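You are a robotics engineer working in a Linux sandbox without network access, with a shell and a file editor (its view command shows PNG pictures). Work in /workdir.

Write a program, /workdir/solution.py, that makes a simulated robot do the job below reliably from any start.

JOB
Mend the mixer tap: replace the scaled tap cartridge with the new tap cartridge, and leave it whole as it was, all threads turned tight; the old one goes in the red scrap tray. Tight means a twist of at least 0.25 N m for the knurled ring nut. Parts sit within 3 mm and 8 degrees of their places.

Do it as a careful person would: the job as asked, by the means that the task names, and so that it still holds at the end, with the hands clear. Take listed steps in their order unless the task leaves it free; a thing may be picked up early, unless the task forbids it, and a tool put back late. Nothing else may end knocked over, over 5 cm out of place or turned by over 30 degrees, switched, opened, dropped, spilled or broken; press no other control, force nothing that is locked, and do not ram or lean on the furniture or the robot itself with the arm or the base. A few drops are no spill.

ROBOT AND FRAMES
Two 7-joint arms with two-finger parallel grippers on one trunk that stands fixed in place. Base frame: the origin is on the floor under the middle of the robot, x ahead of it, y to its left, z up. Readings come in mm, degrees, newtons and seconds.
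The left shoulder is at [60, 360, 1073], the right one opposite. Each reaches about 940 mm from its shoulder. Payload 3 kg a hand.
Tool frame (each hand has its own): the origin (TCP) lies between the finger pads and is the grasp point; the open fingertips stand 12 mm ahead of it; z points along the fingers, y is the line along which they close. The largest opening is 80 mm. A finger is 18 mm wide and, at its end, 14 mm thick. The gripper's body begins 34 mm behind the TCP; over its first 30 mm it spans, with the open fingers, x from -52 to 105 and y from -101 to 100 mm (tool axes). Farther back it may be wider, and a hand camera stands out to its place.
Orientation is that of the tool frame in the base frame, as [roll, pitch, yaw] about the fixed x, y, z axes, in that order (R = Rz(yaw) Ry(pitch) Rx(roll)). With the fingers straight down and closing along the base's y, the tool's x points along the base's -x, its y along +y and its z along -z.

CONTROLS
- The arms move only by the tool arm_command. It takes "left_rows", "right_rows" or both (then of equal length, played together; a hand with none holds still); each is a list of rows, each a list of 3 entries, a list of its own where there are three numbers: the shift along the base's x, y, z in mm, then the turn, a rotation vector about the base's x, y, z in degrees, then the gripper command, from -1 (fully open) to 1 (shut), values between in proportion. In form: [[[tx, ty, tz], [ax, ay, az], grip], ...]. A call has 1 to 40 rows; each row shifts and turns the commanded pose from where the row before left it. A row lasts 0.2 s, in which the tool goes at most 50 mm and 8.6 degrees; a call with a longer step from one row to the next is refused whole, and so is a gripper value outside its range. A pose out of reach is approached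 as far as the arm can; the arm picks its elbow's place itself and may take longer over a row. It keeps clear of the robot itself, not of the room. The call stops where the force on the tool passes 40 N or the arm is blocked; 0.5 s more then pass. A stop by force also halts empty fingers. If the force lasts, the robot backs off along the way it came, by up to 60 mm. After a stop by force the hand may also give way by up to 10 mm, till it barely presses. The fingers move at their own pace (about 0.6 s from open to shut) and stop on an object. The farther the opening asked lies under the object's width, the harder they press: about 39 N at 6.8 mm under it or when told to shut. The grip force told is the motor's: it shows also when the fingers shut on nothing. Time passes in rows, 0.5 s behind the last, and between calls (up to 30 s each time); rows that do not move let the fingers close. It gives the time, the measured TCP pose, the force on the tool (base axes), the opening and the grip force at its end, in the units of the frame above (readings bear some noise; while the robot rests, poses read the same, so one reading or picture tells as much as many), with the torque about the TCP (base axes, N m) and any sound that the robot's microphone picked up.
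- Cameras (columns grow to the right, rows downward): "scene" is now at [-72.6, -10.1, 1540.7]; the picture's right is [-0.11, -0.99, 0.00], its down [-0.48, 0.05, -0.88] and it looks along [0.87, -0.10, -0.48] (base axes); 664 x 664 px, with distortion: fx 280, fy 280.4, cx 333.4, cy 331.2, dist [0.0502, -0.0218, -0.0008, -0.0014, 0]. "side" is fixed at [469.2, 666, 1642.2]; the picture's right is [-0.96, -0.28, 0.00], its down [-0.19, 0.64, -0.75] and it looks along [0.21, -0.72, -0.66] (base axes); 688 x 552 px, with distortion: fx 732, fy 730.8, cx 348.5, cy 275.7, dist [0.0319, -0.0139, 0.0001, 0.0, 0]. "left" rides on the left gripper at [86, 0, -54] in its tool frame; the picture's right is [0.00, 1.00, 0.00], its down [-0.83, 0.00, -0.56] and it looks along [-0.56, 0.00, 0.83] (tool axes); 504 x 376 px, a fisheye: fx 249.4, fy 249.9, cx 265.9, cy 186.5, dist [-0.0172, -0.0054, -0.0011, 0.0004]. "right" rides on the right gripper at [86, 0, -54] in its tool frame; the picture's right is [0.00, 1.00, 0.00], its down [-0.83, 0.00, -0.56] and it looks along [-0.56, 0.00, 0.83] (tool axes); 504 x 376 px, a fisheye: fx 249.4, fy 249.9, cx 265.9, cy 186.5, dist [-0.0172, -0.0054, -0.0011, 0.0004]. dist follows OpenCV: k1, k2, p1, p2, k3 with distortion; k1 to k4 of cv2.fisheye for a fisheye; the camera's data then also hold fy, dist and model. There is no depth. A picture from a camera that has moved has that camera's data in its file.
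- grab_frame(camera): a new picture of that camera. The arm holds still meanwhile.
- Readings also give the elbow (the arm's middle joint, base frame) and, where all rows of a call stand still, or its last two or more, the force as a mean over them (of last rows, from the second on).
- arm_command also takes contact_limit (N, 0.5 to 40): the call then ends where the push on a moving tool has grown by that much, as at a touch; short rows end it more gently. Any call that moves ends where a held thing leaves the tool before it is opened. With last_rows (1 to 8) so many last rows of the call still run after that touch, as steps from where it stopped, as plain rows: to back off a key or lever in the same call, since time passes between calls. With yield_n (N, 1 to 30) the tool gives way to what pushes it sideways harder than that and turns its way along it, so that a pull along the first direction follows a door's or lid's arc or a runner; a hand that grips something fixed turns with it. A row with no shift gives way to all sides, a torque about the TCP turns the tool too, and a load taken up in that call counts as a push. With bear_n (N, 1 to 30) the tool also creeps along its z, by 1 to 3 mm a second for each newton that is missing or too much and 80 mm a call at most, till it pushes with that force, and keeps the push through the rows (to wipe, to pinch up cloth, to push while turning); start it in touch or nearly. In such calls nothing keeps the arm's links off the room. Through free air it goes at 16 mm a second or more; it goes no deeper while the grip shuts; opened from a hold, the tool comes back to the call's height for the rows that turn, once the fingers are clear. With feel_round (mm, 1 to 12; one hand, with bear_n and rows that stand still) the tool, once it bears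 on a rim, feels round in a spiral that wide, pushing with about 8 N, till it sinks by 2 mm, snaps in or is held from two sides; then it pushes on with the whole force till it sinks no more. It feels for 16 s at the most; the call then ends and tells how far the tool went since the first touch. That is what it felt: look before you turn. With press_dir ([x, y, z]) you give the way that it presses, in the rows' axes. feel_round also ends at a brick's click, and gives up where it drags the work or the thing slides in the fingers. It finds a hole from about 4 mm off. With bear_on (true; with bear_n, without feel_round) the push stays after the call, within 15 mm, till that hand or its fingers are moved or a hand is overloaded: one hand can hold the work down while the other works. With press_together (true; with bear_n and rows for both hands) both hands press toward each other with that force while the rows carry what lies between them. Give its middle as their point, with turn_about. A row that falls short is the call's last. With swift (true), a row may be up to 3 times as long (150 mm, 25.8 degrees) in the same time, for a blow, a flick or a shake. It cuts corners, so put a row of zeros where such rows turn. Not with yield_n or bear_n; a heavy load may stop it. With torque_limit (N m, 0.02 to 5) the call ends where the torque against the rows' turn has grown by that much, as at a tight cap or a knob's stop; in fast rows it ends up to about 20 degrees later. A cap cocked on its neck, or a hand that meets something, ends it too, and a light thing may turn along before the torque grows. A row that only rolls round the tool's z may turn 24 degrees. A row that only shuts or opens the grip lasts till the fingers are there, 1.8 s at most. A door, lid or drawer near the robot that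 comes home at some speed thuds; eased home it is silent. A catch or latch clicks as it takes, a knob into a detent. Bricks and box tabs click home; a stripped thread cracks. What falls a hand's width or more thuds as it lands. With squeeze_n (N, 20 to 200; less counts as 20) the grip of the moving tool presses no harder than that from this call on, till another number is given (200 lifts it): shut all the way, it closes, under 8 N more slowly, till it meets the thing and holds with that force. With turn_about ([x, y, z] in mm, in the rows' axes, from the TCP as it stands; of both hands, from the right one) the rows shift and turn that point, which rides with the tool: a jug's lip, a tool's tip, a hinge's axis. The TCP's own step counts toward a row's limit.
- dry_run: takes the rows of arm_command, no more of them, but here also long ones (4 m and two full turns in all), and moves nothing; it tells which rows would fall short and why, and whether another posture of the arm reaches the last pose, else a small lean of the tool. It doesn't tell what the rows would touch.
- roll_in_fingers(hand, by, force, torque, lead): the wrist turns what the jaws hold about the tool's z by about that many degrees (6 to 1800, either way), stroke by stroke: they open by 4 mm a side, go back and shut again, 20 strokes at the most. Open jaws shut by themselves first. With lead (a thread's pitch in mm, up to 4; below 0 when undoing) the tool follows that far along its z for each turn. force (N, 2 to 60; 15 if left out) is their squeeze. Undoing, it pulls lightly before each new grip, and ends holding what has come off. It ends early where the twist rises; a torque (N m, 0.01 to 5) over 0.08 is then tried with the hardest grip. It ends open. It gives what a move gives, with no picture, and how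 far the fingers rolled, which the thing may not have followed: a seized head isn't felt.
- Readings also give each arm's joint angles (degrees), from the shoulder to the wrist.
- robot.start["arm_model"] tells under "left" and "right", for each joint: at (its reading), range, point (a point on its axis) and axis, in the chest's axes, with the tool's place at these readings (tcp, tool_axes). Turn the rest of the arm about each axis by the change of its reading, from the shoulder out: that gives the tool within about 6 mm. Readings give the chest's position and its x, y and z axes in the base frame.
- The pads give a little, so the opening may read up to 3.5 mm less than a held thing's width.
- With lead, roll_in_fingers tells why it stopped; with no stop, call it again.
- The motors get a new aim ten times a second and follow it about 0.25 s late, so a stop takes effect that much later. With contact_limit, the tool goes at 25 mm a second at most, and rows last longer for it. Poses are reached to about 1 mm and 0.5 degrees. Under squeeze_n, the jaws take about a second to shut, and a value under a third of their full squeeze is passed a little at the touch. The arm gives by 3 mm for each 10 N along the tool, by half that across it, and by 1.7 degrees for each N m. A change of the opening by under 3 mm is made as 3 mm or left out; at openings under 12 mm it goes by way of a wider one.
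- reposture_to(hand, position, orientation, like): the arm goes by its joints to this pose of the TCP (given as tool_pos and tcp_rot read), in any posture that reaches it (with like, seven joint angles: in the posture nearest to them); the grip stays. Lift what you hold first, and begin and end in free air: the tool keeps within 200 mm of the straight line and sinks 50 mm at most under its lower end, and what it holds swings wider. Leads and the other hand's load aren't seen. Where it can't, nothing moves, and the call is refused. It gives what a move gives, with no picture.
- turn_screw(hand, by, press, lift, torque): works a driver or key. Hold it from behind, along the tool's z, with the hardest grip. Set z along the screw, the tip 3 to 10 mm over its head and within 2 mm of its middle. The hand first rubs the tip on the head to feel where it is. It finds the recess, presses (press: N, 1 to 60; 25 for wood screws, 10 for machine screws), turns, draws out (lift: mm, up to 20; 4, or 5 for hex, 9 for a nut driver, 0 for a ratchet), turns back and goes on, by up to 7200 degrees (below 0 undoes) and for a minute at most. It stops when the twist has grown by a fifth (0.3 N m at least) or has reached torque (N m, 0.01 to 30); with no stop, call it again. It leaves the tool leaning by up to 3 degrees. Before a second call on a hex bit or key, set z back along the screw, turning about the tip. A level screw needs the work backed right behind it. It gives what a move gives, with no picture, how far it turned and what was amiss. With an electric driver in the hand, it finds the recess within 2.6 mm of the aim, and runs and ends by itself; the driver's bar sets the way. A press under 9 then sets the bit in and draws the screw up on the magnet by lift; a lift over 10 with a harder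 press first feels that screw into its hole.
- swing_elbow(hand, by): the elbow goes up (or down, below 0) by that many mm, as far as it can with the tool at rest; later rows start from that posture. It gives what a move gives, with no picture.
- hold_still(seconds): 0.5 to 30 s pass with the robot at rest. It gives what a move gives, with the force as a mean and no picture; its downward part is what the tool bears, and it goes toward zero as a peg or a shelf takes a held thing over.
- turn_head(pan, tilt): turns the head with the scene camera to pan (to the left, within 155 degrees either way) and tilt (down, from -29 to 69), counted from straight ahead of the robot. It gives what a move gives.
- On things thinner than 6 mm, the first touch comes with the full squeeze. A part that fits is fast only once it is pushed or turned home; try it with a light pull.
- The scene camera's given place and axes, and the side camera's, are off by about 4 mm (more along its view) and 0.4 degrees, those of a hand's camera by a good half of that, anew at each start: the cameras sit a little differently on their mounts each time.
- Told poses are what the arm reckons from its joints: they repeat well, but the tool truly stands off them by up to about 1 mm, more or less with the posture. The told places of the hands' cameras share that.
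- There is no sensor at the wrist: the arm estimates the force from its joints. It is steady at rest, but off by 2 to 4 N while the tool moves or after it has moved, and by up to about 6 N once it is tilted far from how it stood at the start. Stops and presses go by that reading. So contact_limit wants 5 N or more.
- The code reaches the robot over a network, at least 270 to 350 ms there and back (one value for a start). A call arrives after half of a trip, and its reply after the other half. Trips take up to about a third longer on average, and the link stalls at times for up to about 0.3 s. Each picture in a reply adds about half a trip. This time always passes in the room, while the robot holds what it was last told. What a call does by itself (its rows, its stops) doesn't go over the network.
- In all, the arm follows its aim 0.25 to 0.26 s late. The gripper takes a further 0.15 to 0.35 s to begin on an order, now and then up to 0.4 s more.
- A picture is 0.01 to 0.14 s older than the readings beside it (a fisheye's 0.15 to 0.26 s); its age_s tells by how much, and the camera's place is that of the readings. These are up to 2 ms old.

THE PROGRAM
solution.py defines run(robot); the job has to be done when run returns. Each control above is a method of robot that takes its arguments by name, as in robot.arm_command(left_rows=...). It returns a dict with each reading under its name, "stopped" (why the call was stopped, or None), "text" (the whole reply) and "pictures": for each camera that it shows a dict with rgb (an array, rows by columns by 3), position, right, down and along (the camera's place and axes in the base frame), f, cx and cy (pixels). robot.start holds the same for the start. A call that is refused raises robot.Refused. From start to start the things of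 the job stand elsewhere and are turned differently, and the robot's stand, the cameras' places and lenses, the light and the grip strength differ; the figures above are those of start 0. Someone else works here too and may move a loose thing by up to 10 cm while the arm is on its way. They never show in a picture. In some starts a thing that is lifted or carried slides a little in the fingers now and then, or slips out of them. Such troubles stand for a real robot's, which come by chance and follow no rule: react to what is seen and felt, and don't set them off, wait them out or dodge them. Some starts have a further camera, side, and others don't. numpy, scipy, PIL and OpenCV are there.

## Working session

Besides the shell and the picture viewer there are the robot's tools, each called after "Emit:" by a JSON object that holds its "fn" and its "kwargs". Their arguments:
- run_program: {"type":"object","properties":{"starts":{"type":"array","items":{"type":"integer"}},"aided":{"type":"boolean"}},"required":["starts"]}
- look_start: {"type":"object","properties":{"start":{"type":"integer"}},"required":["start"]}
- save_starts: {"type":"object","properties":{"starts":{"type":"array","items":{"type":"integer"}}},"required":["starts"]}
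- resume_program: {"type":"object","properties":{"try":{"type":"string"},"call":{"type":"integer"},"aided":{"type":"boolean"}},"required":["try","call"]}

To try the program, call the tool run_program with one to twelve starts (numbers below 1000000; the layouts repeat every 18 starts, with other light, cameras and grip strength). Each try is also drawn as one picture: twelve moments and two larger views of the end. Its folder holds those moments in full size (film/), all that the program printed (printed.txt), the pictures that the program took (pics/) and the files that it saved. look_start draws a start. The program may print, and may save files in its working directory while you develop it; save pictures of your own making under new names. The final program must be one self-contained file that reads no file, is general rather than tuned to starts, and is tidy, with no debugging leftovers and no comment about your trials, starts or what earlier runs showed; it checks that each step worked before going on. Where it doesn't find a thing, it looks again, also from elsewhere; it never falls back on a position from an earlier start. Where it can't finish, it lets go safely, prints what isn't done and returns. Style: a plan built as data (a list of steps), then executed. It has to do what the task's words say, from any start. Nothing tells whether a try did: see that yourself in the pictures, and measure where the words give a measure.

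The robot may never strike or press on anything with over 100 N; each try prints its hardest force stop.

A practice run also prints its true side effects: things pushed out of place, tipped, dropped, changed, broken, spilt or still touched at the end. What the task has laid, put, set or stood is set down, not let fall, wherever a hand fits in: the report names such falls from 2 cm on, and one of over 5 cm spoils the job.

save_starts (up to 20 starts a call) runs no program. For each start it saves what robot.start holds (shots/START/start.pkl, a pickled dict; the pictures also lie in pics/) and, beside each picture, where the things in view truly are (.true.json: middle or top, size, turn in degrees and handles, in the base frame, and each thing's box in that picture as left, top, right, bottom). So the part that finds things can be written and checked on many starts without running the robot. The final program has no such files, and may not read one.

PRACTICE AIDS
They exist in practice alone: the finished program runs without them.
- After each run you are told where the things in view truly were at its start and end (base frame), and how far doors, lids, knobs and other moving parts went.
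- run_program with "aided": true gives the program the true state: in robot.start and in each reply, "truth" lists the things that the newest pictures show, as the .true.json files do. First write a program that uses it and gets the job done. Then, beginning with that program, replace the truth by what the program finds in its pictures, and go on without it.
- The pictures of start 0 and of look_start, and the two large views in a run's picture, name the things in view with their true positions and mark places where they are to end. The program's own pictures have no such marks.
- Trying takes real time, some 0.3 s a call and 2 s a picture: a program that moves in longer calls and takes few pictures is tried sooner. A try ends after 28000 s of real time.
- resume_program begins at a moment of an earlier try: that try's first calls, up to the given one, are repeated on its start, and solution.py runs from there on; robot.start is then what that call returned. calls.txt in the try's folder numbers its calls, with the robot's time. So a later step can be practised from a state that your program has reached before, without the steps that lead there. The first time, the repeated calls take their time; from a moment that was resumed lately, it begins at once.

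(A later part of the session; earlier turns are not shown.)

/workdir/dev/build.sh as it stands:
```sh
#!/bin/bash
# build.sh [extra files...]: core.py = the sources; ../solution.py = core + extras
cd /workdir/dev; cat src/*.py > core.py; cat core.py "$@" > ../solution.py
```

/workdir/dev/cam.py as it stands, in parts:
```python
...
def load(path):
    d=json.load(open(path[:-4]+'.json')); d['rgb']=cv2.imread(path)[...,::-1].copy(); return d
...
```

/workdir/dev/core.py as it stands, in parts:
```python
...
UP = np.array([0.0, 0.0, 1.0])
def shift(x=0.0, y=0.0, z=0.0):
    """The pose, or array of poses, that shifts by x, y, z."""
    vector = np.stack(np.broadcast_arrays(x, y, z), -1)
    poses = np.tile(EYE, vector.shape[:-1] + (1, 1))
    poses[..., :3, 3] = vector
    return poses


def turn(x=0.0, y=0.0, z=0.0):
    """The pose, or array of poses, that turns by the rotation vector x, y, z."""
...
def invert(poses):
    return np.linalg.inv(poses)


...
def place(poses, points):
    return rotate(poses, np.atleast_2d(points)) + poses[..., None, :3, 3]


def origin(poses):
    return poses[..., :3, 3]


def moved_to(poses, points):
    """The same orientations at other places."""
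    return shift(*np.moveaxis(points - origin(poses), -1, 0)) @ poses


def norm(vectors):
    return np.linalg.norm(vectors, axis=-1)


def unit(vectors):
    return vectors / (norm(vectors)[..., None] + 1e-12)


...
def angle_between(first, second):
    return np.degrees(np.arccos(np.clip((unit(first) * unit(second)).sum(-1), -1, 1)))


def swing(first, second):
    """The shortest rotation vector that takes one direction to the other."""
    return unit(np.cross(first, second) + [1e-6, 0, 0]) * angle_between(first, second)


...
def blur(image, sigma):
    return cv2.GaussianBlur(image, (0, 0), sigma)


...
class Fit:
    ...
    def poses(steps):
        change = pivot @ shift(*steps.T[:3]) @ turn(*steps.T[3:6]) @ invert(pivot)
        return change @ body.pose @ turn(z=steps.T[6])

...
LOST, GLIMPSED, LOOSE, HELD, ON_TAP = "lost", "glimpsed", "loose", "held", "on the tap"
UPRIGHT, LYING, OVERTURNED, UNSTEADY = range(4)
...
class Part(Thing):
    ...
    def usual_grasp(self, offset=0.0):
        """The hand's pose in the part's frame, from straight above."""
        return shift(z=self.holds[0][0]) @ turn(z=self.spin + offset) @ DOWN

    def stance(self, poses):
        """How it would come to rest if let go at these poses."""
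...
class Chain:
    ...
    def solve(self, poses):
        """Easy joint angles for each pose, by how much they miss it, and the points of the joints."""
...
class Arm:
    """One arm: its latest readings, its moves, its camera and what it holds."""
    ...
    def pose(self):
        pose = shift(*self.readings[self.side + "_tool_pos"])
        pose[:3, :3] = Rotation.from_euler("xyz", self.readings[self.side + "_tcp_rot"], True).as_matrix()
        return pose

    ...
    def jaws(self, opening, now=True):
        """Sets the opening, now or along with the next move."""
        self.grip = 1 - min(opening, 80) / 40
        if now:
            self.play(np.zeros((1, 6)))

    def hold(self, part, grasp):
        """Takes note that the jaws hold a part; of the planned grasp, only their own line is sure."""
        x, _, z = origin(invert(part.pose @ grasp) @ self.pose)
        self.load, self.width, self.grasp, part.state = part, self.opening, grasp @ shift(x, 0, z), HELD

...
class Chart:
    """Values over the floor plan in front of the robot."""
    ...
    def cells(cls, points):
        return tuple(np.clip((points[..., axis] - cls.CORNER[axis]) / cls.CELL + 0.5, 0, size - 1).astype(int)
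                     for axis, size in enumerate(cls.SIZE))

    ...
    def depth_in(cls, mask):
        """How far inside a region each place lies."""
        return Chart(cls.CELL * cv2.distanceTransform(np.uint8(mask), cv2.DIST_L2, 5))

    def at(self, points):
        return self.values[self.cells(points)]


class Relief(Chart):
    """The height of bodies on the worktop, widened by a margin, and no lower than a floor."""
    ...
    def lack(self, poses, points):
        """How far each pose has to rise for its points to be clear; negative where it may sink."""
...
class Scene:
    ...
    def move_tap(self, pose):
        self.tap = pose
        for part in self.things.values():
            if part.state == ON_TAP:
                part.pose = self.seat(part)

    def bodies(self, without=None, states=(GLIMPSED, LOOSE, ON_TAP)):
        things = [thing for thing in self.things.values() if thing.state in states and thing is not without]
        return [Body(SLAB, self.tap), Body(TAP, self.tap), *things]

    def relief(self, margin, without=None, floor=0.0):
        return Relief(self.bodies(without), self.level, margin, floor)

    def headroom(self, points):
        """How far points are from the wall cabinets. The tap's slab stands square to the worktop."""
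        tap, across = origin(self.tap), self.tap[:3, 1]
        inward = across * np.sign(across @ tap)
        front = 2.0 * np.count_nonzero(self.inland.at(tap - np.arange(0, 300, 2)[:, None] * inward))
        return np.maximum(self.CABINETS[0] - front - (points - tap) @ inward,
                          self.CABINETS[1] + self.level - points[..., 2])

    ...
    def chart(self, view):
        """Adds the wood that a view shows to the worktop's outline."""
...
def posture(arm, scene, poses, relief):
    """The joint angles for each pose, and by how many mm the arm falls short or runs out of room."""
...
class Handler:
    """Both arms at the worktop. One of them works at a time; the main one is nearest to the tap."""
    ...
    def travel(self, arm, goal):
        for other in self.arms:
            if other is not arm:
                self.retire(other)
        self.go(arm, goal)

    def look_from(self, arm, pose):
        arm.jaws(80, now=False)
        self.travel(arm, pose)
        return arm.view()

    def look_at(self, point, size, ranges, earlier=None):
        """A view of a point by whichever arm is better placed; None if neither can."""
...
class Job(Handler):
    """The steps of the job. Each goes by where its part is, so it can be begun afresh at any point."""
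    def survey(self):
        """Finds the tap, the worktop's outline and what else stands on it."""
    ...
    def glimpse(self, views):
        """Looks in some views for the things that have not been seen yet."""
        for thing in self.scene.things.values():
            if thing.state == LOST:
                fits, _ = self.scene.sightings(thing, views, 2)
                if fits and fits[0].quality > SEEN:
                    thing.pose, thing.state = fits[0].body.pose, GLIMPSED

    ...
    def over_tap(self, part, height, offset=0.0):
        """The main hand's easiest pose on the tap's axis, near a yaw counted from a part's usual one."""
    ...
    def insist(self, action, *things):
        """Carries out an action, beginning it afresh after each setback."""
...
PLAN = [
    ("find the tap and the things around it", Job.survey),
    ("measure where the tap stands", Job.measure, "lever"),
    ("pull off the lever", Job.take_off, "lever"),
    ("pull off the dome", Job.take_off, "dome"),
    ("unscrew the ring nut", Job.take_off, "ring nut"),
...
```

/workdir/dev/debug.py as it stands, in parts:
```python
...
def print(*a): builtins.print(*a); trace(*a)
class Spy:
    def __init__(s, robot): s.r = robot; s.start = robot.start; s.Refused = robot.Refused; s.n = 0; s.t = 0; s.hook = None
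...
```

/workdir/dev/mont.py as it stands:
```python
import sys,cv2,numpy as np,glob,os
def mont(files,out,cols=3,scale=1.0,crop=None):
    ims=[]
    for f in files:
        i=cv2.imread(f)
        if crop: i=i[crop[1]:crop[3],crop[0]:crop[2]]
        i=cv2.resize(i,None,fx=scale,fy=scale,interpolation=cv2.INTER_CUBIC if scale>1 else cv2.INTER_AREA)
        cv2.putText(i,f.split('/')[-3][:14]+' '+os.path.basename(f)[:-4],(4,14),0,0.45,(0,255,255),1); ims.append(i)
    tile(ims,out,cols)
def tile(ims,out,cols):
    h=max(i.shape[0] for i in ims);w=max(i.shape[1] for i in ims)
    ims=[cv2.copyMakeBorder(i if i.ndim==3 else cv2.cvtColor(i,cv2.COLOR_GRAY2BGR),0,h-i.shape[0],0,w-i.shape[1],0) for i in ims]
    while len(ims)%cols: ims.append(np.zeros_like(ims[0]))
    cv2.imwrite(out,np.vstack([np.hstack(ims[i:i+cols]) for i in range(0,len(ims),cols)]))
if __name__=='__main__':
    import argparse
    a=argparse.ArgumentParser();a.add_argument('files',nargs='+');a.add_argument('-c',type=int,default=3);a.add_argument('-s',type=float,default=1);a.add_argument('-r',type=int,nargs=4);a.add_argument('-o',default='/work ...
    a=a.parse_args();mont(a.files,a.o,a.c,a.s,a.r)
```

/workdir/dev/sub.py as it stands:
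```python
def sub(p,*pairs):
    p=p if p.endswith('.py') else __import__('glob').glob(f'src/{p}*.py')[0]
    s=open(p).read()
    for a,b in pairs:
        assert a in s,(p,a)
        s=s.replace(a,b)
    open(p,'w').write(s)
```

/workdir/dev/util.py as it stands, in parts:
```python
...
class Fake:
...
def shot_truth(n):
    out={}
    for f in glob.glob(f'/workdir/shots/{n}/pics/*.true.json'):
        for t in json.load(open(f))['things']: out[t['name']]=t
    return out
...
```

```bash
cd /workdir/dev; python3 - <<'E'
from sub import sub
sub('60',('''        elif Relief(scene.bodies()[1:2], scene.level, margin=2).lack(arm.pose, arm.skin) > 15:
            outward = -unit(arm.pose[:3, 2] * [1, 1, 0])
            arm.follow([shift(*length * outward + 3 * UP) @ arm.pose for length in (0, 55)], 8)
''','''        elif Relief(scene.bodies()[1:2], scene.level).lack(arm.pose, arm.skin) > 15:
            outward = -unit(arm.pose[:3, 2] * [1, 1, 0]) * (angle_between(arm.pose[:3, 2], -UP) > 10)
            arm.follow([shift(*way * outward + 3 * UP) @ arm.pose for way in (0, 55)], 4, contact_limit=8)
'''))
E
./build.sh debug.py; cat > kin.py <<'E'
# kinematic stand-in: checks the planning without the simulator
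from util import *
import core,copy
NOTES=[]
def setpose(arm,P):
    r=arm.readings; r[arm.side+'_tool_pos']=origin(P).copy(); r[arm.side+'_tcp_rot']=Rotation.from_matrix(P[:3,:3]).as_euler('xyz',True)
    r[arm.side+'_joint angles']=arm.chain.solve(P[None])[0][0]
def follow(arm,poses,pace,**o):
    setpose(arm,poses[-1]); arm.readings[arm.side+'_opening']=40*(1-arm.grip) if not arm.load else arm.width
    if arm.load: arm.load.pose=arm.pose@invert(arm.grasp)
    return False
Arm.follow=follow; Arm.raise_elbow=lambda a:None
def play(arm,steps,**o):
    arm.readings[arm.side+'_opening']=40*(1-arm.grip); return False
Arm.play=play
_route=core.route
def route(arm,goal,scene):
    t=time.time(); R=np.array(_route(arm,goal,scene)); want=posture(arm,scene,R[:-1],scene.relief(10,floor=55))[1]
    L=norm(np.diff(origin(R)[:,:2],axis=0)).sum()-norm(origin(goal-arm.pose)[:2])
    if want.max()>0 or L>30: NOTES.append(f"{arm.side[0]}{origin(arm.pose).round()}->{origin(goal).round()} +{L:.0f} want {want.max():.0f}@{want.argmax()}/{len(R)} top {R[:,2,3].max():.0f}" if want.max()>0 else f"+{L:.0f}")
    return list(R)
core.route=route
def seize(j,part,grip):
    setpose(grip.arm,part.pose@grip.grasp); grip.arm.readings[grip.arm.side+'_opening']=grip.width
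Handler.seize=seize; Handler.confirm=lambda *a:None; Handler.check_hold=lambda *a:None
Handler.look_from=lambda j,arm,pose:(arm.jaws(80,now=False),j.travel(arm,pose),type('V',(),dict(eye=place(pose,arm.camera)[0])))[2]
def inspect(j,thing,point,follow_up=True):
    v=None
    for _ in range(2):
        v=j.look_at(point,thing.shape.radius,max(75,1.4*thing.shape.radius)*np.array([1,1.3,1.7,2.3,3]),v and v.eye)
        if not v: NOTES.append('NO VIEW '+thing.name); break
    if isinstance(thing,Part) and thing.stance(thing.pose[None])[0]==UPRIGHT:
        thing.pose=moved_to(turn(*swing(thing.pose[:3,2],UP))@thing.pose,origin(thing.pose))
    thing.state=LOOSE; return True
Handler.inspect=inspect
def unscrew(j,nut):
    P=j.over_tap(nut,nut.seat+nut.holds[0][0]); j.travel(j.main,shift(z=45)@P); setpose(j.main,shift(z=24)@P); j.main.readings[j.main.side+'_opening']=47
    nut.pose=j.main.pose@invert(nut.usual_grasp()); j.main.hold(nut,nut.usual_grasp())
Job.unscrew=unscrew; Job.screw_down=lambda *a:None
def bear(arm,*a,**k): pass
Arm.bear=bear
_g=Job.gauge
Job.gauge=lambda j,*a,**k:(_g(j,*a,**k),0)[1]
def surveyed(n):
    f=f'/tmp/surv{n}.pkl'; r=Fake(n); r.Refused=KeyError; j=Job(r); s=j.scene
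    if not os.path.exists(f):
        j.survey(); pickle.dump((s.tap,s.wood,s.inland.values,{k:(t.pose,t.state) for k,t in s.things.items()},j.main.side),open(f,'wb'))
    tap,s.wood,inl,th,side=pickle.load(open(f,'rb')); s.inland=Chart(inl); T=shot_truth(n)
    for k,(p,st) in th.items(): s.things[k].pose,s.things[k].state=p,st
    tap[:3,3]=[*T['tap dome']['centre'][:2],910]; s.move_tap(tap); j.main=j.arms[side=='right']
    c=T.get('new tap cartridge'); p=s.things['new cartridge']
    if c: p.pose,p.state=shift(*c['centre'])@turn(z=c['yaw']+180)@shift(z=-35),GLIMPSED
    for k in('tray','leaflet'): s.things[k].pose[2,3]=910
    return j
if __name__=='__main__':
  for n in map(int,sys.argv[1:]):
    j=surveyed(n); s=j.scene; NOTES.clear(); t=time.time(); L=s.things['lever']
    NOTES.append('cab %.0f'%s.headroom(origin(s.tap)+600*UP))
    for o in(0,90,150): j.look_from(j.main,j.over_tap(L,215,o))
    for what,action,*names in PLAN[2:]:
        try: j.insist(action,*(s.things[k] for k in names))
        except GiveUp as e: NOTES.append(f'GIVEUP {what} {e}'); break
        if action is Job.take_off: NOTES.append(str((origin(s.things[names[0]].pose)-origin(s.tap))[:2].round()))
    print(n,'%.0fs'%(time.time()-t),*NOTES,flush=True)
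E
(python3 kin.py 0 1 2 3 4 5 6 7 8 > /tmp/a.txt 2>&1 &  python3 kin.py 9 10 11 12 13 14 15 16 17 > /tmp/b.txt 2>&1; wait); cat /tmp/a.txt /tmp/b.txt | cut -c1-420
```

```text
0 5s cab 60 [ 12. 259.] +66 [120. 280.] [ 12. 442.] +66
1 5s cab 78 [ 16. 259.] [ 16. 460.] [-92. 262.]
2 4s cab 68 [-45. 305.] [197. -63.] [-145.  261.]
3 5s cab 82 [ 30. 363.] [ -6. 258.] [ 12. 546.]
4 4s cab 64 [  8. 377.] [  8. 254.] [-100.  254.]
5 5s cab 78 [ 26. 269.] [152. 272.] [ 26. 452.]
6 5s cab 74 [ 12. 255.] [ 12. 456.] [102. 312.]
7 5s cab 76 [ 12. 255.] [ 12. 456.] [120. 258.]
Traceback (most recent call last):
  File "/workdir/dev/kin.py", line 59, in <module>
    for o in(0,90,150): j.look_from(j.main,j.over_tap(L,215,o))
                                           ~~~~~~~~~~^^^^^^^^^
  File "/workdir/dev/core.py", line 1696, in over_tap
    raise GiveUp("the tap is out of reach")
core.GiveUp: the tap is out of reach
9 5s cab 72 [  8. 259.] [116. 334.] [  8. 442.]
10 4s cab 72 [  8. 259.] [116. 280.] [  8. 442.]
11 5s cab 74 [  8. 259.] [116. 316.] [ 26. 442.]
12 5s cab 74 [  8. 255.] [116. 294.] [ 26. 438.]
13 4s cab 72 [ 16. 263.] [ 16. 464.] [-92. 266.]
14 5s cab 82 [ 26. 255.] [152. 222.] [ 26. 438.]
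15 4s cab 72 [ 12. 263.] [120. 248.] [ 12. 446.]
16 5s cab 70 [ 16. 263.] [ 16. 464.] [-92. 266.]
17 5s cab 76 [ 12. 259.] [ 12. 460.] [120. 244.]
```

```bash
cd /workdir/dev; rm -f m.png; cat > t22.py <<'E'
from kin import *
ims=[]
for n in map(int,sys.argv[1:]):
    j=surveyed(n); s=j.scene
    im=np.uint8(np.dstack([np.minimum(s.inland.values,200),s.wood*200,255*(s.relief(0).values>912)]))[200:,:][::-1,::-1]
    im=cv2.resize(np.ascontiguousarray(im),None,fx=.3,fy=.3,interpolation=cv2.INTER_AREA); cv2.putText(im,str(n),(3,14),0,.5,(255,255,255)); ims.append(im)
tile(ims,'m.png',6)
E
python3 t22.py $(seq 0 17)
```

```text
(no output)
```

View /workdir/dev/m.png

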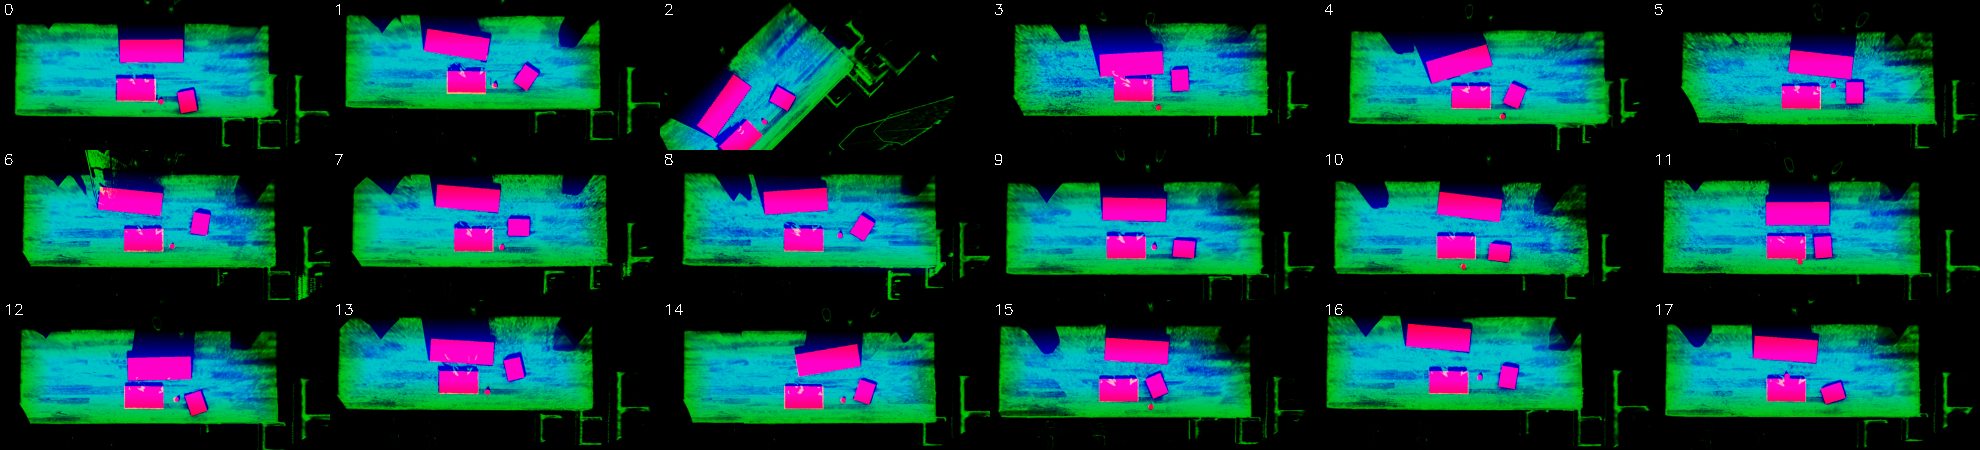

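```bash
cd /workdir/dev; python3 - <<'E'
from sub import sub
sub('40',
('''    CABINETS = (258.0, 510.0)       # how far behind the worktop's front and over it the wall cabinets hang
''','''    CABINETS = (60.0, 510.0)        # wall cabinets may hang this far behind the tap and over the worktop
'''),
('''        inward = across * np.sign(across @ tap)
        front = 2.0 * np.count_nonzero(self.inland.at(tap - np.arange(0, 300, 2)[:, None] * inward))
        return np.maximum(self.CABINETS[0] - front - (points - tap) @ inward,
                          self.CABINETS[1] + self.level - points[..., 2])
''','''        behind = (points - tap) @ across * np.sign(across @ tap)
        return np.maximum(self.CABINETS[0] - behind, self.CABINETS[1] + self.level - points[..., 2])
'''),
('''        mask = cv2.morphologyEx(np.uint8(blur(self.wood, 2) > 0.4), cv2.MORPH_OPEN, np.ones((11, 11), np.uint8))
''','''        mask = cv2.morphologyEx(np.uint8(blur(self.wood, 3) > 0.35), cv2.MORPH_OPEN, disc(31))
'''),
('''        width = 2 * round(margin / self.CELL) + 1
        super().__init__(cv2.dilate(heights, cv2.getStructuringElement(cv2.MORPH_ELLIPSE, (width, width))))
''','''        super().__init__(cv2.dilate(heights, disc(2 * round(margin / self.CELL) + 1)))
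'''))
sub('20',('''def ramp(values''','''def disc(width):
    return cv2.getStructuringElement(cv2.MORPH_ELLIPSE, (width, width))


def ramp(values'''))
E
./build.sh debug.py; rm /tmp/surv*.pkl; (python3 kin.py 0 1 2 3 4 5 6 7 8 > /tmp/a.txt 2>&1 &  python3 kin.py 9 10 11 12 13 14 15 16 17 > /tmp/b.txt 2>&1; wait); cat /tmp/a.txt /tmp/b.txt | cut -c1-320; rm m.png; python3 t22.py $(seq 0 17)
```

```text
0 4s cab 60 [ 12. 259.] +66 [120. 280.] [ 12. 442.] +66
1 5s cab 60 [ 16. 259.] [ 16. 460.] [-92. 262.]
2 4s cab 60 [279. -55.] +46 [395. -81.] [161. -63.] +46
3 4s cab 60 [ 12. 345.] [-60. 258.] [102. 402.]
4 4s cab 60 [  8. 377.] [-10. 254.] [116. 452.]
5 5s cab 60 [  8. 251.] +38 [116. 272.] [  8. 434.] +38
6 4s cab 60 [ 12. 255.] [ 12. 456.] [-96. 258.]
7 4s cab 60 [ 12. 255.] [ 12. 456.] [120. 258.]
8 5s cab 60 [ -6. 255.] [ -78. -192.] [ 12. 438.]
9 4s cab 60 [  8. 259.] +66 [116. 334.] [  8. 442.] +66
10 4s cab 60 [  8. 259.] +73 [116. 280.] [  8. 442.] +73
11 4s cab 60 [  8. 259.] +67 [116. 316.] [  8. 442.] +67
12 4s cab 60 [  8. 255.] +94 [116. 294.] [  8. 438.] +94
13 4s cab 60 [ -2. 263.] [ -2. 464.] [-110.  248.]
14 5s cab 60 [  8. 255.] +153 [152. 222.] [116. 330.] +153
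15 4s cab 60 [ 12. 263.] +59 [120. 248.] [ 12. 446.] +59
16 5s cab 60 [ 16. 263.] [ -2. 464.] [-92. 266.]
17 5s cab 60 [ 12. 259.] [ 12. 460.] [120. 244.]
```

View /workdir/dev/m.png

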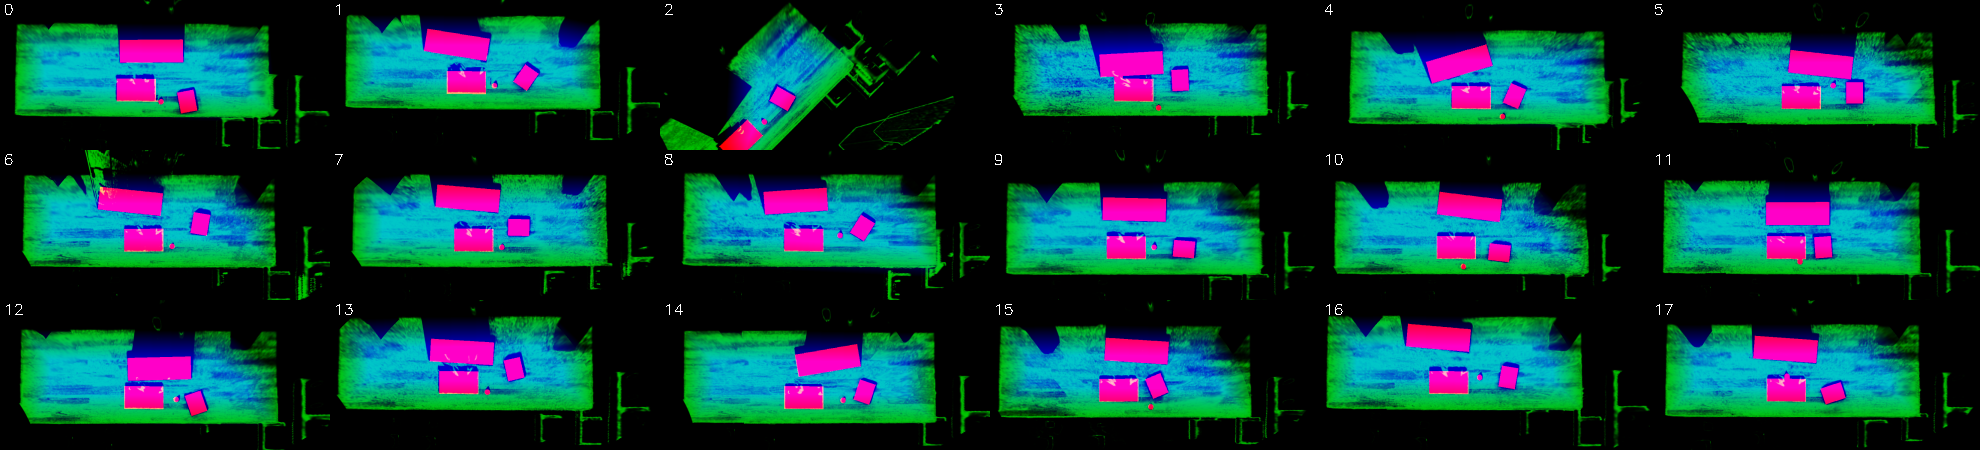

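```bash
cd /workdir/dev; python3 - <<'E'
from sub import sub
sub('40',
('''        labels = cv2.connectedComponents(mask)[1]
        hull = cv2.convexHull(cv2.findNonZero(np.uint8(labels == labels[Chart.cells(origin(self.tap))])))
''','''        labels = cv2.connectedComponents(np.uint8(Chart.depth_in(1 - mask).values < 60))[1]
        hull = cv2.convexHull(cv2.findNonZero(mask * (labels == labels[Chart.cells(origin(self.tap))])))
'''))
sub('50',('min(*ends, relief.level + 195))','ends.min())'))
sub('70',('''        for view in views:
            scene.chart(view)
        self.glimpse(views)
''','''        self.glimpse(views)
'''),
('''        """Looks in some views for the things that have not been seen yet."""
''','''        """Looks in some views for the worktop's outline and the things that have not been seen yet."""
        for view in views:
            self.scene.chart(view)
'''))
E
./build.sh debug.py; rm /tmp/surv*.pkl; cat > t23.py <<'E'
from kin import *
for n in map(int,sys.argv[1:]):
    j=surveyed(n); s=j.scene; t=origin(s.tap); y=s.tap[:3,1]
    print(n,[x.state[:2] for x in list(s.things.values())[:3]],'front',2*np.count_nonzero(s.inland.at(t+np.arange(0,400,2)[:,None]*y)),'area %.2f'%((s.inland.values>0).sum()*4e-6),end=' | ',flush=True)
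E
S=$(ls /workdir/shots | grep -E '^[0-9]+$' | sort -n); (python3 t23.py $(echo $S | cut -d' ' -f1-19) > /tmp/a.txt 2>&1 &  python3 t23.py $(echo $S | cut -d' ' -f20-) > /tmp/b.txt 2>&1; wait); cat /tmp/a.txt /tmp/b.txt | tr -d "'"; echo; python3 kin.py 2 8 14 16 17
```

```text
0 [gl, gl, gl] front 194 area 1.08 | 1 [gl, gl, gl] front 182 area 1.05 | 2 [gl, gl, gl] front 192 area 0.85 | 3 [gl, gl, gl] front 178 area 1.03 | 4 [gl, gl, gl] front 194 area 1.09 | 5 [gl, gl, gl] front 184 area 0.97 | 6 [gl, gl, gl] front 186 area 1.12 | 7 [gl, gl, gl] front 184 area 1.04 | 8 [gl, gl, gl] front 210 area 1.07 | 9 [gl, gl, gl] front 188 area 1.04 | 10 [gl, gl, gl] front 186 area 1.00 | 11 [gl, gl, gl] front 184 area 1.06 | 12 [gl, gl, gl] front 182 area 1.03 | 13 [gl, gl, gl] front 188 area 1.02 | 14 [gl, gl, gl] front 178 area 1.03 | 15 [gl, gl, gl] front 188 area 0.98 | 16 [gl, gl, gl] front 190 area 1.04 | 17 [gl, gl, gl] front 184 area 1.03 | 18 [gl, gl, gl] front 188 area 1.00 | 19 [gl, gl, gl] front 184 area 1.04 | 20 [gl, gl, gl] front 190 area 0.80 | 21 [gl, gl, gl] front 188 area 1.02 | 22 [gl, gl, gl] front 178 area 1.05 | 23 [gl, gl, gl] front 182 area 0.98 | 35 [gl, gl, gl] front 186 area 1.00 | 38 [gl, gl, gl] front 198 area 0.72 | 56 [gl, gl, gl] front 188 area 0.77 | 100 [gl, gl, gl] front 188 area 1.01 | 101 [gl, gl, gl] front 182 area 1.06 | 808 [gl, gl, gl] front 184 area 1.05 | 1002 [gl, gl, gl] front 176 area 1.01 | 4242 [gl, gl, gl] front 178 area 1.03 | 5003 [gl, gl, gl] front 194 area 1.00 | 31337 [gl, gl, gl] front 182 area 0.99 | 77777 [gl, gl, gl] front 186 area 1.06 | 123456 [gl, gl, gl] front 182 area 1.04 | 654321 [gl, gl, gl] front 190 area 0.99 | 999998 [gl, gl, gl] front 194 area 1.03 | 
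2 5s cab 60 [-45. 305.] [197. -63.] [-145.  261.]
8 6s cab 60 [ -6. 255.] [ -78. -192.] [ 12. 438.]
14 5s cab 60 [  8. 255.] +153 [152. 222.] [116. 330.] +153
16 5s cab 60 [ 16. 263.] [ -2. 464.] [-92. 266.]
17 5s cab 60 [ 12. 259.] [ 12. 460.] [120. 244.]
```

Emit:
{"fn": "run_program", "kwargs": {"starts": [2,17,16,0,1,4,6,7,8,9,12,13], "aided": true}}

```text
start 2: the program ran to its end; ended at 241 s after 106 calls; force stops 0; side effects: none; picture: runs/023_start2/film.png
truly, at the start (base frame, mm): new tap cartridge middle [486.0, 403.0, 945.0], turned 83.0 degrees; tap dome middle [387.0, 529.0, 1036.0], turned -45.0 degrees; tap lever middle [359.0, 557.0, 1077.0], turned -45.0 degrees; tray top [638.0, 284.0, 914.0], turned -29.0 degrees
truly, at the end (base frame, mm): new tap cartridge middle [486.0, 403.0, 945.0], turned 83.0 degrees; knurled ring nut middle [350.0, 897.0, 921.0], turned -24.0 degrees; tap dome middle [188.0, 736.0, 927.0], turned -45.0 degrees; tap lever middle [260.0, 827.0, 930.0], turned -45.0 degrees; scaled tap cartridge middle [387.0, 528.0, 1041.0], turned -45.0 degrees; tray top [638.0, 284.0, 914.0], turned -29.0 degrees
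truly, parts that move: top left new kitchen units drawer slides from 0 (shut) to 475 (open) mm: 0 at the start, 0 to 0 on the way, 0 at the end; second left new kitchen units drawer slides from 0 (shut) to 475 (open) mm: 0 at the start, 0 to 0 on the way, 0 at the end
cked; the commanded pose is now the measured one
  setback: the left arm was stopped in row 2 (left hand): the arm was blocked; the commanded pose is now the measured one
  setback: the left arm was stopped in row 2 (left hand): the arm was blocked (hand on something outside); the commanded pose is now the measured one
  setback: the left arm was stopped in row 2 (left hand): the arm was blocked (hand on something outside); the commanded pose is now the measured one
  setback: the left arm was stopped in row 2 (left hand): the arm was blocked (hand on something outside); the commanded pose is now the measured one
  setback: the left arm was stopped in row 2 (left hand): the arm was blocked; the commanded pose is now the measured one
  setback: the left arm was stopped in row 2 (left hand): the arm was blocked; the commanded pose is now the measured one
  setback: the left arm was stopped in row 2 (left hand): the arm was blocked (hand on something outside); the commanded pose is now the measured one
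  setback: the left arm was stopped in row 2 (left hand): the arm was blocked (hand on something outside); the commanded pose is now the measured one
  setback: the left arm was stopped in row 2 (left hand): the arm was blocked; the commanded pose is now the measured one
  setback: the left arm was stopped in row 2 (left hand): the arm was blocked (hand on something outside); the commanded pose is now the measured one
  setback: the left arm was stopped in row 2 (left hand): the arm was blocked; the commanded pose is now the measured one
Stopping, as there were too many setbacks. Not done: unscrew the ring nut; put the scaled cartridge into the tray; seat the new cartridge; screw the ring nut tight; push the dome on; push the lever on; clear the hands.
  setback: the left arm was stopped in row 2 (left hand): the arm was blocked (hand on something outside); the commanded pose is now the measured one
  setback: the left arm was stopped in row 2 (left hand): the arm was blocked (hand on something outside); the commanded pose is now the measured one
  setback: the left arm was stopped in row 2 (left hand): the arm was blocked; the commanded pose is now the measured one
  setback: the left arm was stopped in row 2 (left hand): the arm was blocked (hand on something outside); the commanded pose is now the measured one
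  setback: the left arm was stopped in row 2 (left hand): the arm was blocked (hand on something outside); the commanded pose is now the measured one

start 17: the program ran to its end; ended at 506 s after 201 calls; force stops 0; side effects: none; picture: runs/023_start17/film.png
truly, at the start (base frame, mm): new tap cartridge middle [790.0, 185.0, 945.0], turned -56.0 degrees; tap dome middle [698.0, 150.0, 1036.0], turned -90.0 degrees; tap lever middle [698.0, 190.0, 1077.0], turned -90.0 degrees; tray top [679.0, -119.0, 914.0], turned 19.0 degrees; red scrap tray middle [679.0, -119.0, 922.0], turned 19.0 degrees
truly, at the end (base frame, mm): new tap cartridge middle [697.0, 150.0, 1041.0], turned -90.0 degrees; tap dome middle [698.0, 150.0, 1036.0], turned -101.0 degrees; tap lever middle [697.0, 190.0, 1077.0], turned -89.0 degrees; scaled tap cartridge middle [679.0, -119.0, 949.0], turned -87.0 degrees; tray top [679.0, -119.0, 914.0], turned 19.0 degrees
truly, parts that move: top left new kitchen units drawer slides from 0 (shut) to 475 (open) mm: 0 at the start, 0 to 0 on the way, 0 at the end; second left new kitchen units drawer slides from 0 (shut) to 475 (open) mm: 0 at the start, 0 to 0 on the way, 0 at the end; top right new kitchen units drawer slides from 0 (shut) to 475 (open) mm: 0 at the start, 0 to 0 on the way, 0 at the end; second right new kitchen units drawer slides from 0 (shut) to 475 (open) mm: 0 at the start, 0 to 0 on the way, 0 at the end
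find the tap and the things around it
measure where the tap stands
pull off the lever
pull off the dome
unscrew the ring nut
put the scaled cartridge into the tray
seat the new cartridge
screw the ring nut tight
push the dome on
push the lever on
clear the hands
The tap is mended.

start 16: the program ran to its end; ended at 460 s after 180 calls; force stops 0; side effects: none; picture: runs/023_start16/film.png
truly, at the start (base frame, mm): new tap cartridge middle [782.0, 35.0, 945.0], turned 82.0 degrees; tap dome middle [748.0, 200.0, 1036.0], turned -90.0 degrees; tap lever middle [748.0, 240.0, 1077.0], turned -90.0 degrees; tray top [780.0, -152.0, 914.0], turned -100.0 degrees
truly, at the end (base frame, mm): new tap cartridge middle [747.0, 200.0, 1041.0], turned -89.0 degrees; tap dome middle [748.0, 200.0, 1036.0], turned -90.0 degrees; tap lever middle [747.0, 240.0, 1077.0], turned -89.0 degrees; scaled tap cartridge middle [758.0, -135.0, 949.0], turned -30.0 degrees; tray top [780.0, -152.0, 914.0], turned -100.0 degrees
truly, parts that move: top left new kitchen units drawer slides from 0 (shut) to 475 (open) mm: 0 at the start, 0 to 0 on the way, 0 at the end; second left new kitchen units drawer slides from 0 (shut) to 475 (open) mm: 0 at the start, 0 to 0 on the way, 0 at the end; top right new kitchen units drawer slides from 0 (shut) to 475 (open) mm: 0 at the start, 0 to 0 on the way, 0 at the end; second right new kitchen units drawer slides from 0 (shut) to 475 (open) mm: 0 at the start, 0 to 0 on the way, 0 at the end
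find the tap and the things around it
measure where the tap stands
pull off the lever
pull off the dome
unscrew the ring nut
put the scaled cartridge into the tray
seat the new cartridge
screw the ring nut tight
push the dome on
push the lever on
clear the hands
The tap is mended.

start 0: the program ran to its end; ended at 467 s after 185 calls; force stops 0; side effects: none; picture: runs/023_start0/film.png
truly, at the start (base frame, mm): new tap cartridge middle [621.0, 25.0, 945.0], turned -126.0 degrees; tap dome middle [698.0, 150.0, 1036.0], turned -90.0 degrees; tap lever middle [698.0, 189.0, 1077.0], turned -90.0 degrees; tray top [622.0, -149.0, 914.0], turned -79.0 degrees
truly, at the end (base frame, mm): new tap cartridge middle [697.0, 149.0, 1041.0], turned -89.0 degrees; tap dome middle [698.0, 150.0, 1036.0], turned -84.0 degrees; tap lever middle [697.0, 189.0, 1077.0], turned -89.0 degrees; scaled tap cartridge middle [620.0, -150.0, 949.0], turned -90.0 degrees; tray top [622.0, -149.0, 914.0], turned -79.0 degrees
truly, parts that move: top left new kitchen units drawer slides from 0 (shut) to 475 (open) mm: 0 at the start, 0 to 0 on the way, 0 at the end; second left new kitchen units drawer slides from 0 (shut) to 475 (open) mm: 0 at the start, 0 to 0 on the way, 0 at the end; top right new kitchen units drawer slides from 0 (shut) to 475 (open) mm: 0 at the start, 0 to 0 on the way, 0 at the end; second right new kitchen units drawer slides from 0 (shut) to 475 (open) mm: 0 at the start, 0 to 0 on the way, 0 at the end
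find the tap and the things around it
measure where the tap stands
pull off the lever
pull off the dome
unscrew the ring nut
put the scaled cartridge into the tray
seat the new cartridge
screw the ring nut tight
push the dome on
push the lever on
clear the hands
The tap is mended.

start 1: the program ran to its end; ended at 486 s after 182 calls; force stops 0; side effects: none; picture: runs/023_start1/film.png
truly, at the start (base frame, mm): new tap cartridge middle [727.0, 3.0, 945.0], turned 156.0 degrees; tap dome middle [748.0, 150.0, 1036.0], turned -90.0 degrees; tap lever middle [748.0, 189.0, 1077.0], turned -90.0 degrees; tray top [778.0, -201.0, 914.0], turned -125.0 degrees
truly, at the end (base frame, mm): new tap cartridge middle [747.0, 150.0, 1041.0], turned -90.0 degrees; tap dome middle [748.0, 150.0, 1036.0], turned -83.0 degrees; tap lever middle [748.0, 189.0, 1077.0], turned -90.0 degrees; scaled tap cartridge middle [777.0, -203.0, 949.0], turned -90.0 degrees; tray top [778.0, -201.0, 914.0], turned -125.0 degrees
truly, parts that move: top left new kitchen units drawer slides from 0 (shut) to 475 (open) mm: 0 at the start, 0 to 0 on the way, 0 at the end; second left new kitchen units drawer slides from 0 (shut) to 475 (open) mm: 0 at the start, 0 to 0 on the way, 0 at the end; top right new kitchen units drawer slides from 0 (shut) to 475 (open) mm: 0 at the start, 0 to 0 on the way, 0 at the end; second right new kitchen units drawer slides from 0 (shut) to 475 (open) mm: 0 at the start, 0 to 0 on the way, 0 at the end
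find the tap and the things around it
measure where the tap stands
pull off the lever
pull off the dome
unscrew the ring nut
put the scaled cartridge into the tray
seat the new cartridge
screw the ring nut tight
push the dome on
push the lever on
clear the hands
The tap is mended.

start 4: the program ran to its end; ended at 2224 s after 775 calls; force stops 0; side effects: none; picture: runs/023_start4/film.png
truly, at the start (base frame, mm): new tap cartridge middle [522.0, -117.0, 945.0], turned -145.0 degrees; tap dome middle [648.0, 50.0, 1036.0], turned -90.0 degrees; tap lever middle [648.0, 90.0, 1077.0], turned -90.0 degrees; tray top [657.0, -194.0, 914.0], turned -113.0 degrees; red scrap tray middle [657.0, -194.0, 922.0], turned -113.0 degrees
truly, at the end (base frame, mm): new tap cartridge middle [647.0, 50.0, 1041.0], turned -91.0 degrees; tap dome middle [648.0, 50.0, 1036.0], turned -127.0 degrees; tap lever middle [618.0, 380.0, 923.0], turned -74.0 degrees; scaled tap cartridge middle [657.0, -195.0, 949.0], turned -135.0 degrees; tray top [657.0, -194.0, 914.0], turned -113.0 degrees
truly, parts that move: top left new kitchen units drawer slides from 0 (shut) to 475 (open) mm: 0 at the start, 0 to 0 on the way, 0 at the end; second left new kitchen units drawer slides from 0 (shut) to 475 (open) mm: 0 at the start, 0 to 0 on the way, 0 at the end; top right new kitchen units drawer slides from 0 (shut) to 475 (open) mm: 0 at the start, 0 to 0 on the way, 0 at the end
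find the tap and the things around it
measure where the tap stands
pull off the lever
pull off the dome
unscrew the ring nut
put the scaled cartridge into the tray
seat the new cartridge
screw the ring nut tight
  setback: the ring nut is not where it was
push the dome on
push the lever on
  setback: the lever slipped
  setback: the lever slipped
  setback: the lever slipped
  setback: the lever slipped
  setback: the lever slipped
  setback: the lever would not stand
  setback: the lever slipped
  setback: the lever would not stand
  setback: the lever slipped
  setback: the lever would not stand
  setback: the lever would not stand
  setback: the lever slipped
Stopping, as there were too many setbacks. Not done: push the lever on; clear the hands.

start 6: the program ran to its end; ended at 497 s after 185 calls; force stops 0; side effects: none; picture: runs/023_start6/film.png
truly, at the start (base frame, mm): new tap cartridge middle [657.0, -48.0, 945.0], turned -9.0 degrees; tap dome middle [698.0, 100.0, 1036.0], turned -90.0 degrees; tap lever middle [698.0, 140.0, 1077.0], turned -90.0 degrees; tray top [808.0, -236.0, 914.0], turned -99.0 degrees
truly, at the end (base frame, mm): new tap cartridge middle [697.0, 100.0, 1041.0], turned -90.0 degrees; tap dome middle [698.0, 100.0, 1036.0], turned -90.0 degrees; tap lever middle [697.0, 140.0, 1077.0], turned -89.0 degrees; scaled tap cartridge middle [805.0, -237.0, 949.0], turned -90.0 degrees; tray top [808.0, -236.0, 914.0], turned -99.0 degrees
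truly, parts that move: top left new kitchen units drawer slides from 0 (shut) to 475 (open) mm: 0 at the start, 0 to 0 on the way, 0 at the end; second left new kitchen units drawer slides from 0 (shut) to 475 (open) mm: 0 at the start, 0 to 0 on the way, 0 at the end; top right new kitchen units drawer slides from 0 (shut) to 475 (open) mm: 0 at the start, 0 to 0 on the way, 0 at the end; second right new kitchen units drawer slides from 0 (shut) to 475 (open) mm: 0 at the start, 0 to 0 on the way, 0 at the end
find the tap and the things around it
measure where the tap stands
pull off the lever
pull off the dome
unscrew the ring nut
put the scaled cartridge into the tray
seat the new cartridge
screw the ring nut tight
push the dome on
push the lever on
clear the hands
The tap is mended.

start 7: the program ran to its end; ended at 496 s after 183 calls; force stops 0; side effects: none; picture: runs/023_start7/film.png
truly, at the start (base frame, mm): new tap cartridge middle [650.0, -46.0, 945.0], turned 78.0 degrees; tap dome middle [698.0, 100.0, 1036.0], turned -90.0 degrees; tap lever middle [698.0, 139.0, 1077.0], turned -90.0 degrees; tray top [783.0, -155.0, 914.0], turned -2.0 degrees; red scrap tray middle [783.0, -155.0, 922.0], turned -2.0 degrees
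truly, at the end (base frame, mm): new tap cartridge middle [697.0, 99.0, 1041.0], turned -89.0 degrees; tap dome middle [698.0, 100.0, 1036.0], turned -90.0 degrees; tap lever middle [698.0, 139.0, 1077.0], turned -89.0 degrees; scaled tap cartridge middle [783.0, -154.0, 949.0], turned -90.0 degrees; tray top [783.0, -155.0, 914.0], turned -2.0 degrees
truly, parts that move: top left new kitchen units drawer slides from 0 (shut) to 475 (open) mm: 0 at the start, 0 to 0 on the way, 0 at the end; second left new kitchen units drawer slides from 0 (shut) to 475 (open) mm: 0 at the start, 0 to 0 on the way, 0 at the end; top right new kitchen units drawer slides from 0 (shut) to 475 (open) mm: 0 at the start, 0 to 0 on the way, 0 at the end; second right new kitchen units drawer slides from 0 (shut) to 475 (open) mm: 0 at the start, 0 to 0 on the way, 0 at the end
find the tap and the things around it
measure where the tap stands
pull off the lever
pull off the dome
unscrew the ring nut
put the scaled cartridge into the tray
seat the new cartridge
screw the ring nut tight
push the dome on
push the lever on
clear the hands
The tap is mended.

start 8: the program ran to its end; ended at 594 s after 230 calls; force stops 0; side effects: none; picture: runs/023_start8/film.png
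truly, at the start (base frame, mm): new tap cartridge middle [729.0, -101.0, 945.0], turned 99.0 degrees; tap dome middle [698.0, 100.0, 1036.0], turned -90.0 degrees; tap lever middle [698.0, 139.0, 1077.0], turned -90.0 degrees; tray top [778.0, -248.0, 914.0], turned -122.0 degrees; red scrap tray middle [778.0, -248.0, 922.0], turned -122.0 degrees
truly, at the end (base frame, mm): new tap cartridge middle [697.0, 100.0, 1041.0], turned -89.0 degrees; tap dome middle [698.0, 100.0, 1036.0], turned -90.0 degrees; tap lever middle [697.0, 139.0, 1077.0], turned -89.0 degrees; scaled tap cartridge middle [778.0, -247.0, 949.0], turned -86.0 degrees; tray top [778.0, -248.0, 914.0], turned -122.0 degrees
truly, parts that move: top left new kitchen units drawer slides from 0 (shut) to 475 (open) mm: 0 at the start, 0 to 0 on the way, 0 at the end; second left new kitchen units drawer slides from 0 (shut) to 475 (open) mm: 0 at the start, 0 to 0 on the way, 0 at the end; top right new kitchen units drawer slides from 0 (shut) to 475 (open) mm: 0 at the start, 0 to 0 on the way, 0 at the end; second right new kitchen units drawer slides from 0 (shut) to 475 (open) mm: 0 at the start, 0 to 0 on the way, 0 at the end
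find the tap and the things around it
measure where the tap stands
pull off the lever
pull off the dome
unscrew the ring nut
put the scaled cartridge into the tray
seat the new cartridge
  setback: the new cartridge slipped
  setback: the new cartridge slipped
screw the ring nut tight
push the dome on
push the lever on
clear the hands
The tap is mended.

start 9: the program ran to its end; ended at 474 s after 185 calls; force stops 0; side effects: none; picture: runs/023_start9/film.png
truly, at the start (base frame, mm): new tap cartridge middle [650.0, 6.0, 945.0], turned -117.0 degrees; tap dome middle [648.0, 150.0, 1036.0], turned -90.0 degrees; tap lever middle [648.0, 190.0, 1077.0], turned -90.0 degrees; tray top [637.0, -190.0, 914.0], turned -5.0 degrees; red scrap tray middle [637.0, -190.0, 922.0], turned -5.0 degrees
truly, at the end (base frame, mm): new tap cartridge middle [647.0, 150.0, 1041.0], turned -91.0 degrees; tap dome middle [648.0, 150.0, 1036.0], turned -90.0 degrees; tap lever middle [648.0, 190.0, 1077.0], turned -91.0 degrees; scaled tap cartridge middle [637.0, -193.0, 949.0], turned -45.0 degrees; tray top [637.0, -190.0, 914.0], turned -5.0 degrees
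truly, parts that move: top left new kitchen units drawer slides from 0 (shut) to 475 (open) mm: 0 at the start, 0 to 0 on the way, 0 at the end; second left new kitchen units drawer slides from 0 (shut) to 475 (open) mm: 0 at the start, 0 to 0 on the way, 0 at the end; top right new kitchen units drawer slides from 0 (shut) to 475 (open) mm: 0 at the start, 0 to 0 on the way, 0 at the end; second right new kitchen units drawer slides from 0 (shut) to 475 (open) mm: 0 at the start, 0 to 0 on the way, 0 at the end
find the tap and the things around it
measure where the tap stands
pull off the lever
pull off the dome
unscrew the ring nut
put the scaled cartridge into the tray
seat the new cartridge
screw the ring nut tight
push the dome on
push the lever on
clear the hands
The tap is mended.

start 12: the program ran to its end; ended at 543 s after 210 calls; force stops 0; side effects: none; picture: runs/023_start12/film.png
truly, at the start (base frame, mm): new tap cartridge middle [636.0, -75.0, 945.0], turned 163.0 degrees; tap dome middle [648.0, 100.0, 1036.0], turned -90.0 degrees; tap lever middle [648.0, 139.0, 1077.0], turned -90.0 degrees; tray top [606.0, -201.0, 914.0], turned -71.0 degrees
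truly, at the end (base frame, mm): new tap cartridge middle [647.0, 99.0, 1041.0], turned -90.0 degrees; tap dome middle [648.0, 100.0, 1036.0], turned -90.0 degrees; tap lever middle [648.0, 139.0, 1077.0], turned -89.0 degrees; scaled tap cartridge middle [608.0, -203.0, 949.0], turned -105.0 degrees; tray top [606.0, -202.0, 914.0], turned -71.0 degrees
truly, parts that move: top left new kitchen units drawer slides from 0 (shut) to 475 (open) mm: 0 at the start, 0 to 0 on the way, 0 at the end; second left new kitchen units drawer slides from 0 (shut) to 475 (open) mm: 0 at the start, 0 to 0 on the way, 0 at the end; top right new kitchen units drawer slides from 0 (shut) to 475 (open) mm: 0 at the start, 0 to 0 on the way, 0 at the end; second right new kitchen units drawer slides from 0 (shut) to 475 (open) mm: 0 at the start, 0 to 0 on the way, 0 at the end
find the tap and the things around it
measure where the tap stands
pull off the lever
pull off the dome
unscrew the ring nut
put the scaled cartridge into the tray
seat the new cartridge
screw the ring nut tight
  setback: the jaws did not get hold of the ring nut
  setback: the jaws did not get hold of the ring nut
push the dome on
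push the lever on
  setback: the lever is not where it was
clear the hands
The tap is mended.

start 13: the program ran to its end; ended at 493 s after 186 calls; force stops 0; side effects: none; picture: runs/023_start13/film.png
truly, at the start (base frame, mm): new tap cartridge middle [685.0, 50.0, 945.0], turned -33.0 degrees; tap dome middle [748.0, 200.0, 1036.0], turned -90.0 degrees; tap lever middle [748.0, 240.0, 1077.0], turned -90.0 degrees; tray top [836.0, -123.0, 914.0], turned -76.0 degrees
truly, at the end (base frame, mm): new tap cartridge middle [747.0, 200.0, 1041.0], turned -90.0 degrees; tap dome middle [748.0, 200.0, 1036.0], turned -86.0 degrees; tap lever middle [748.0, 239.0, 1077.0], turned -90.0 degrees; scaled tap cartridge middle [809.0, -115.0, 949.0], turned -30.0 degrees; tray top [836.0, -123.0, 914.0], turned -76.0 degrees
truly, parts that move: top left new kitchen units drawer slides from 0 (shut) to 475 (open) mm: 0 at the start, 0 to 0 on the way, 0 at the end; second left new kitchen units drawer slides from 0 (shut) to 475 (open) mm: 0 at the start, 0 to 0 on the way, 0 at the end; top right new kitchen units drawer slides from 0 (shut) to 475 (open) mm: 0 at the start, 0 to 0 on the way, 0 at the end; second right new kitchen units drawer slides from 0 (shut) to 475 (open) mm: 0 at the start, 0 to 0 on the way, 0 at the end
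find the tap and the things around it
measure where the tap stands
pull off the lever
pull off the dome
unscrew the ring nut
put the scaled cartridge into the tray
seat the new cartridge
screw the ring nut tight
push the dome on
push the lever on
clear the hands
The tap is mended.
```

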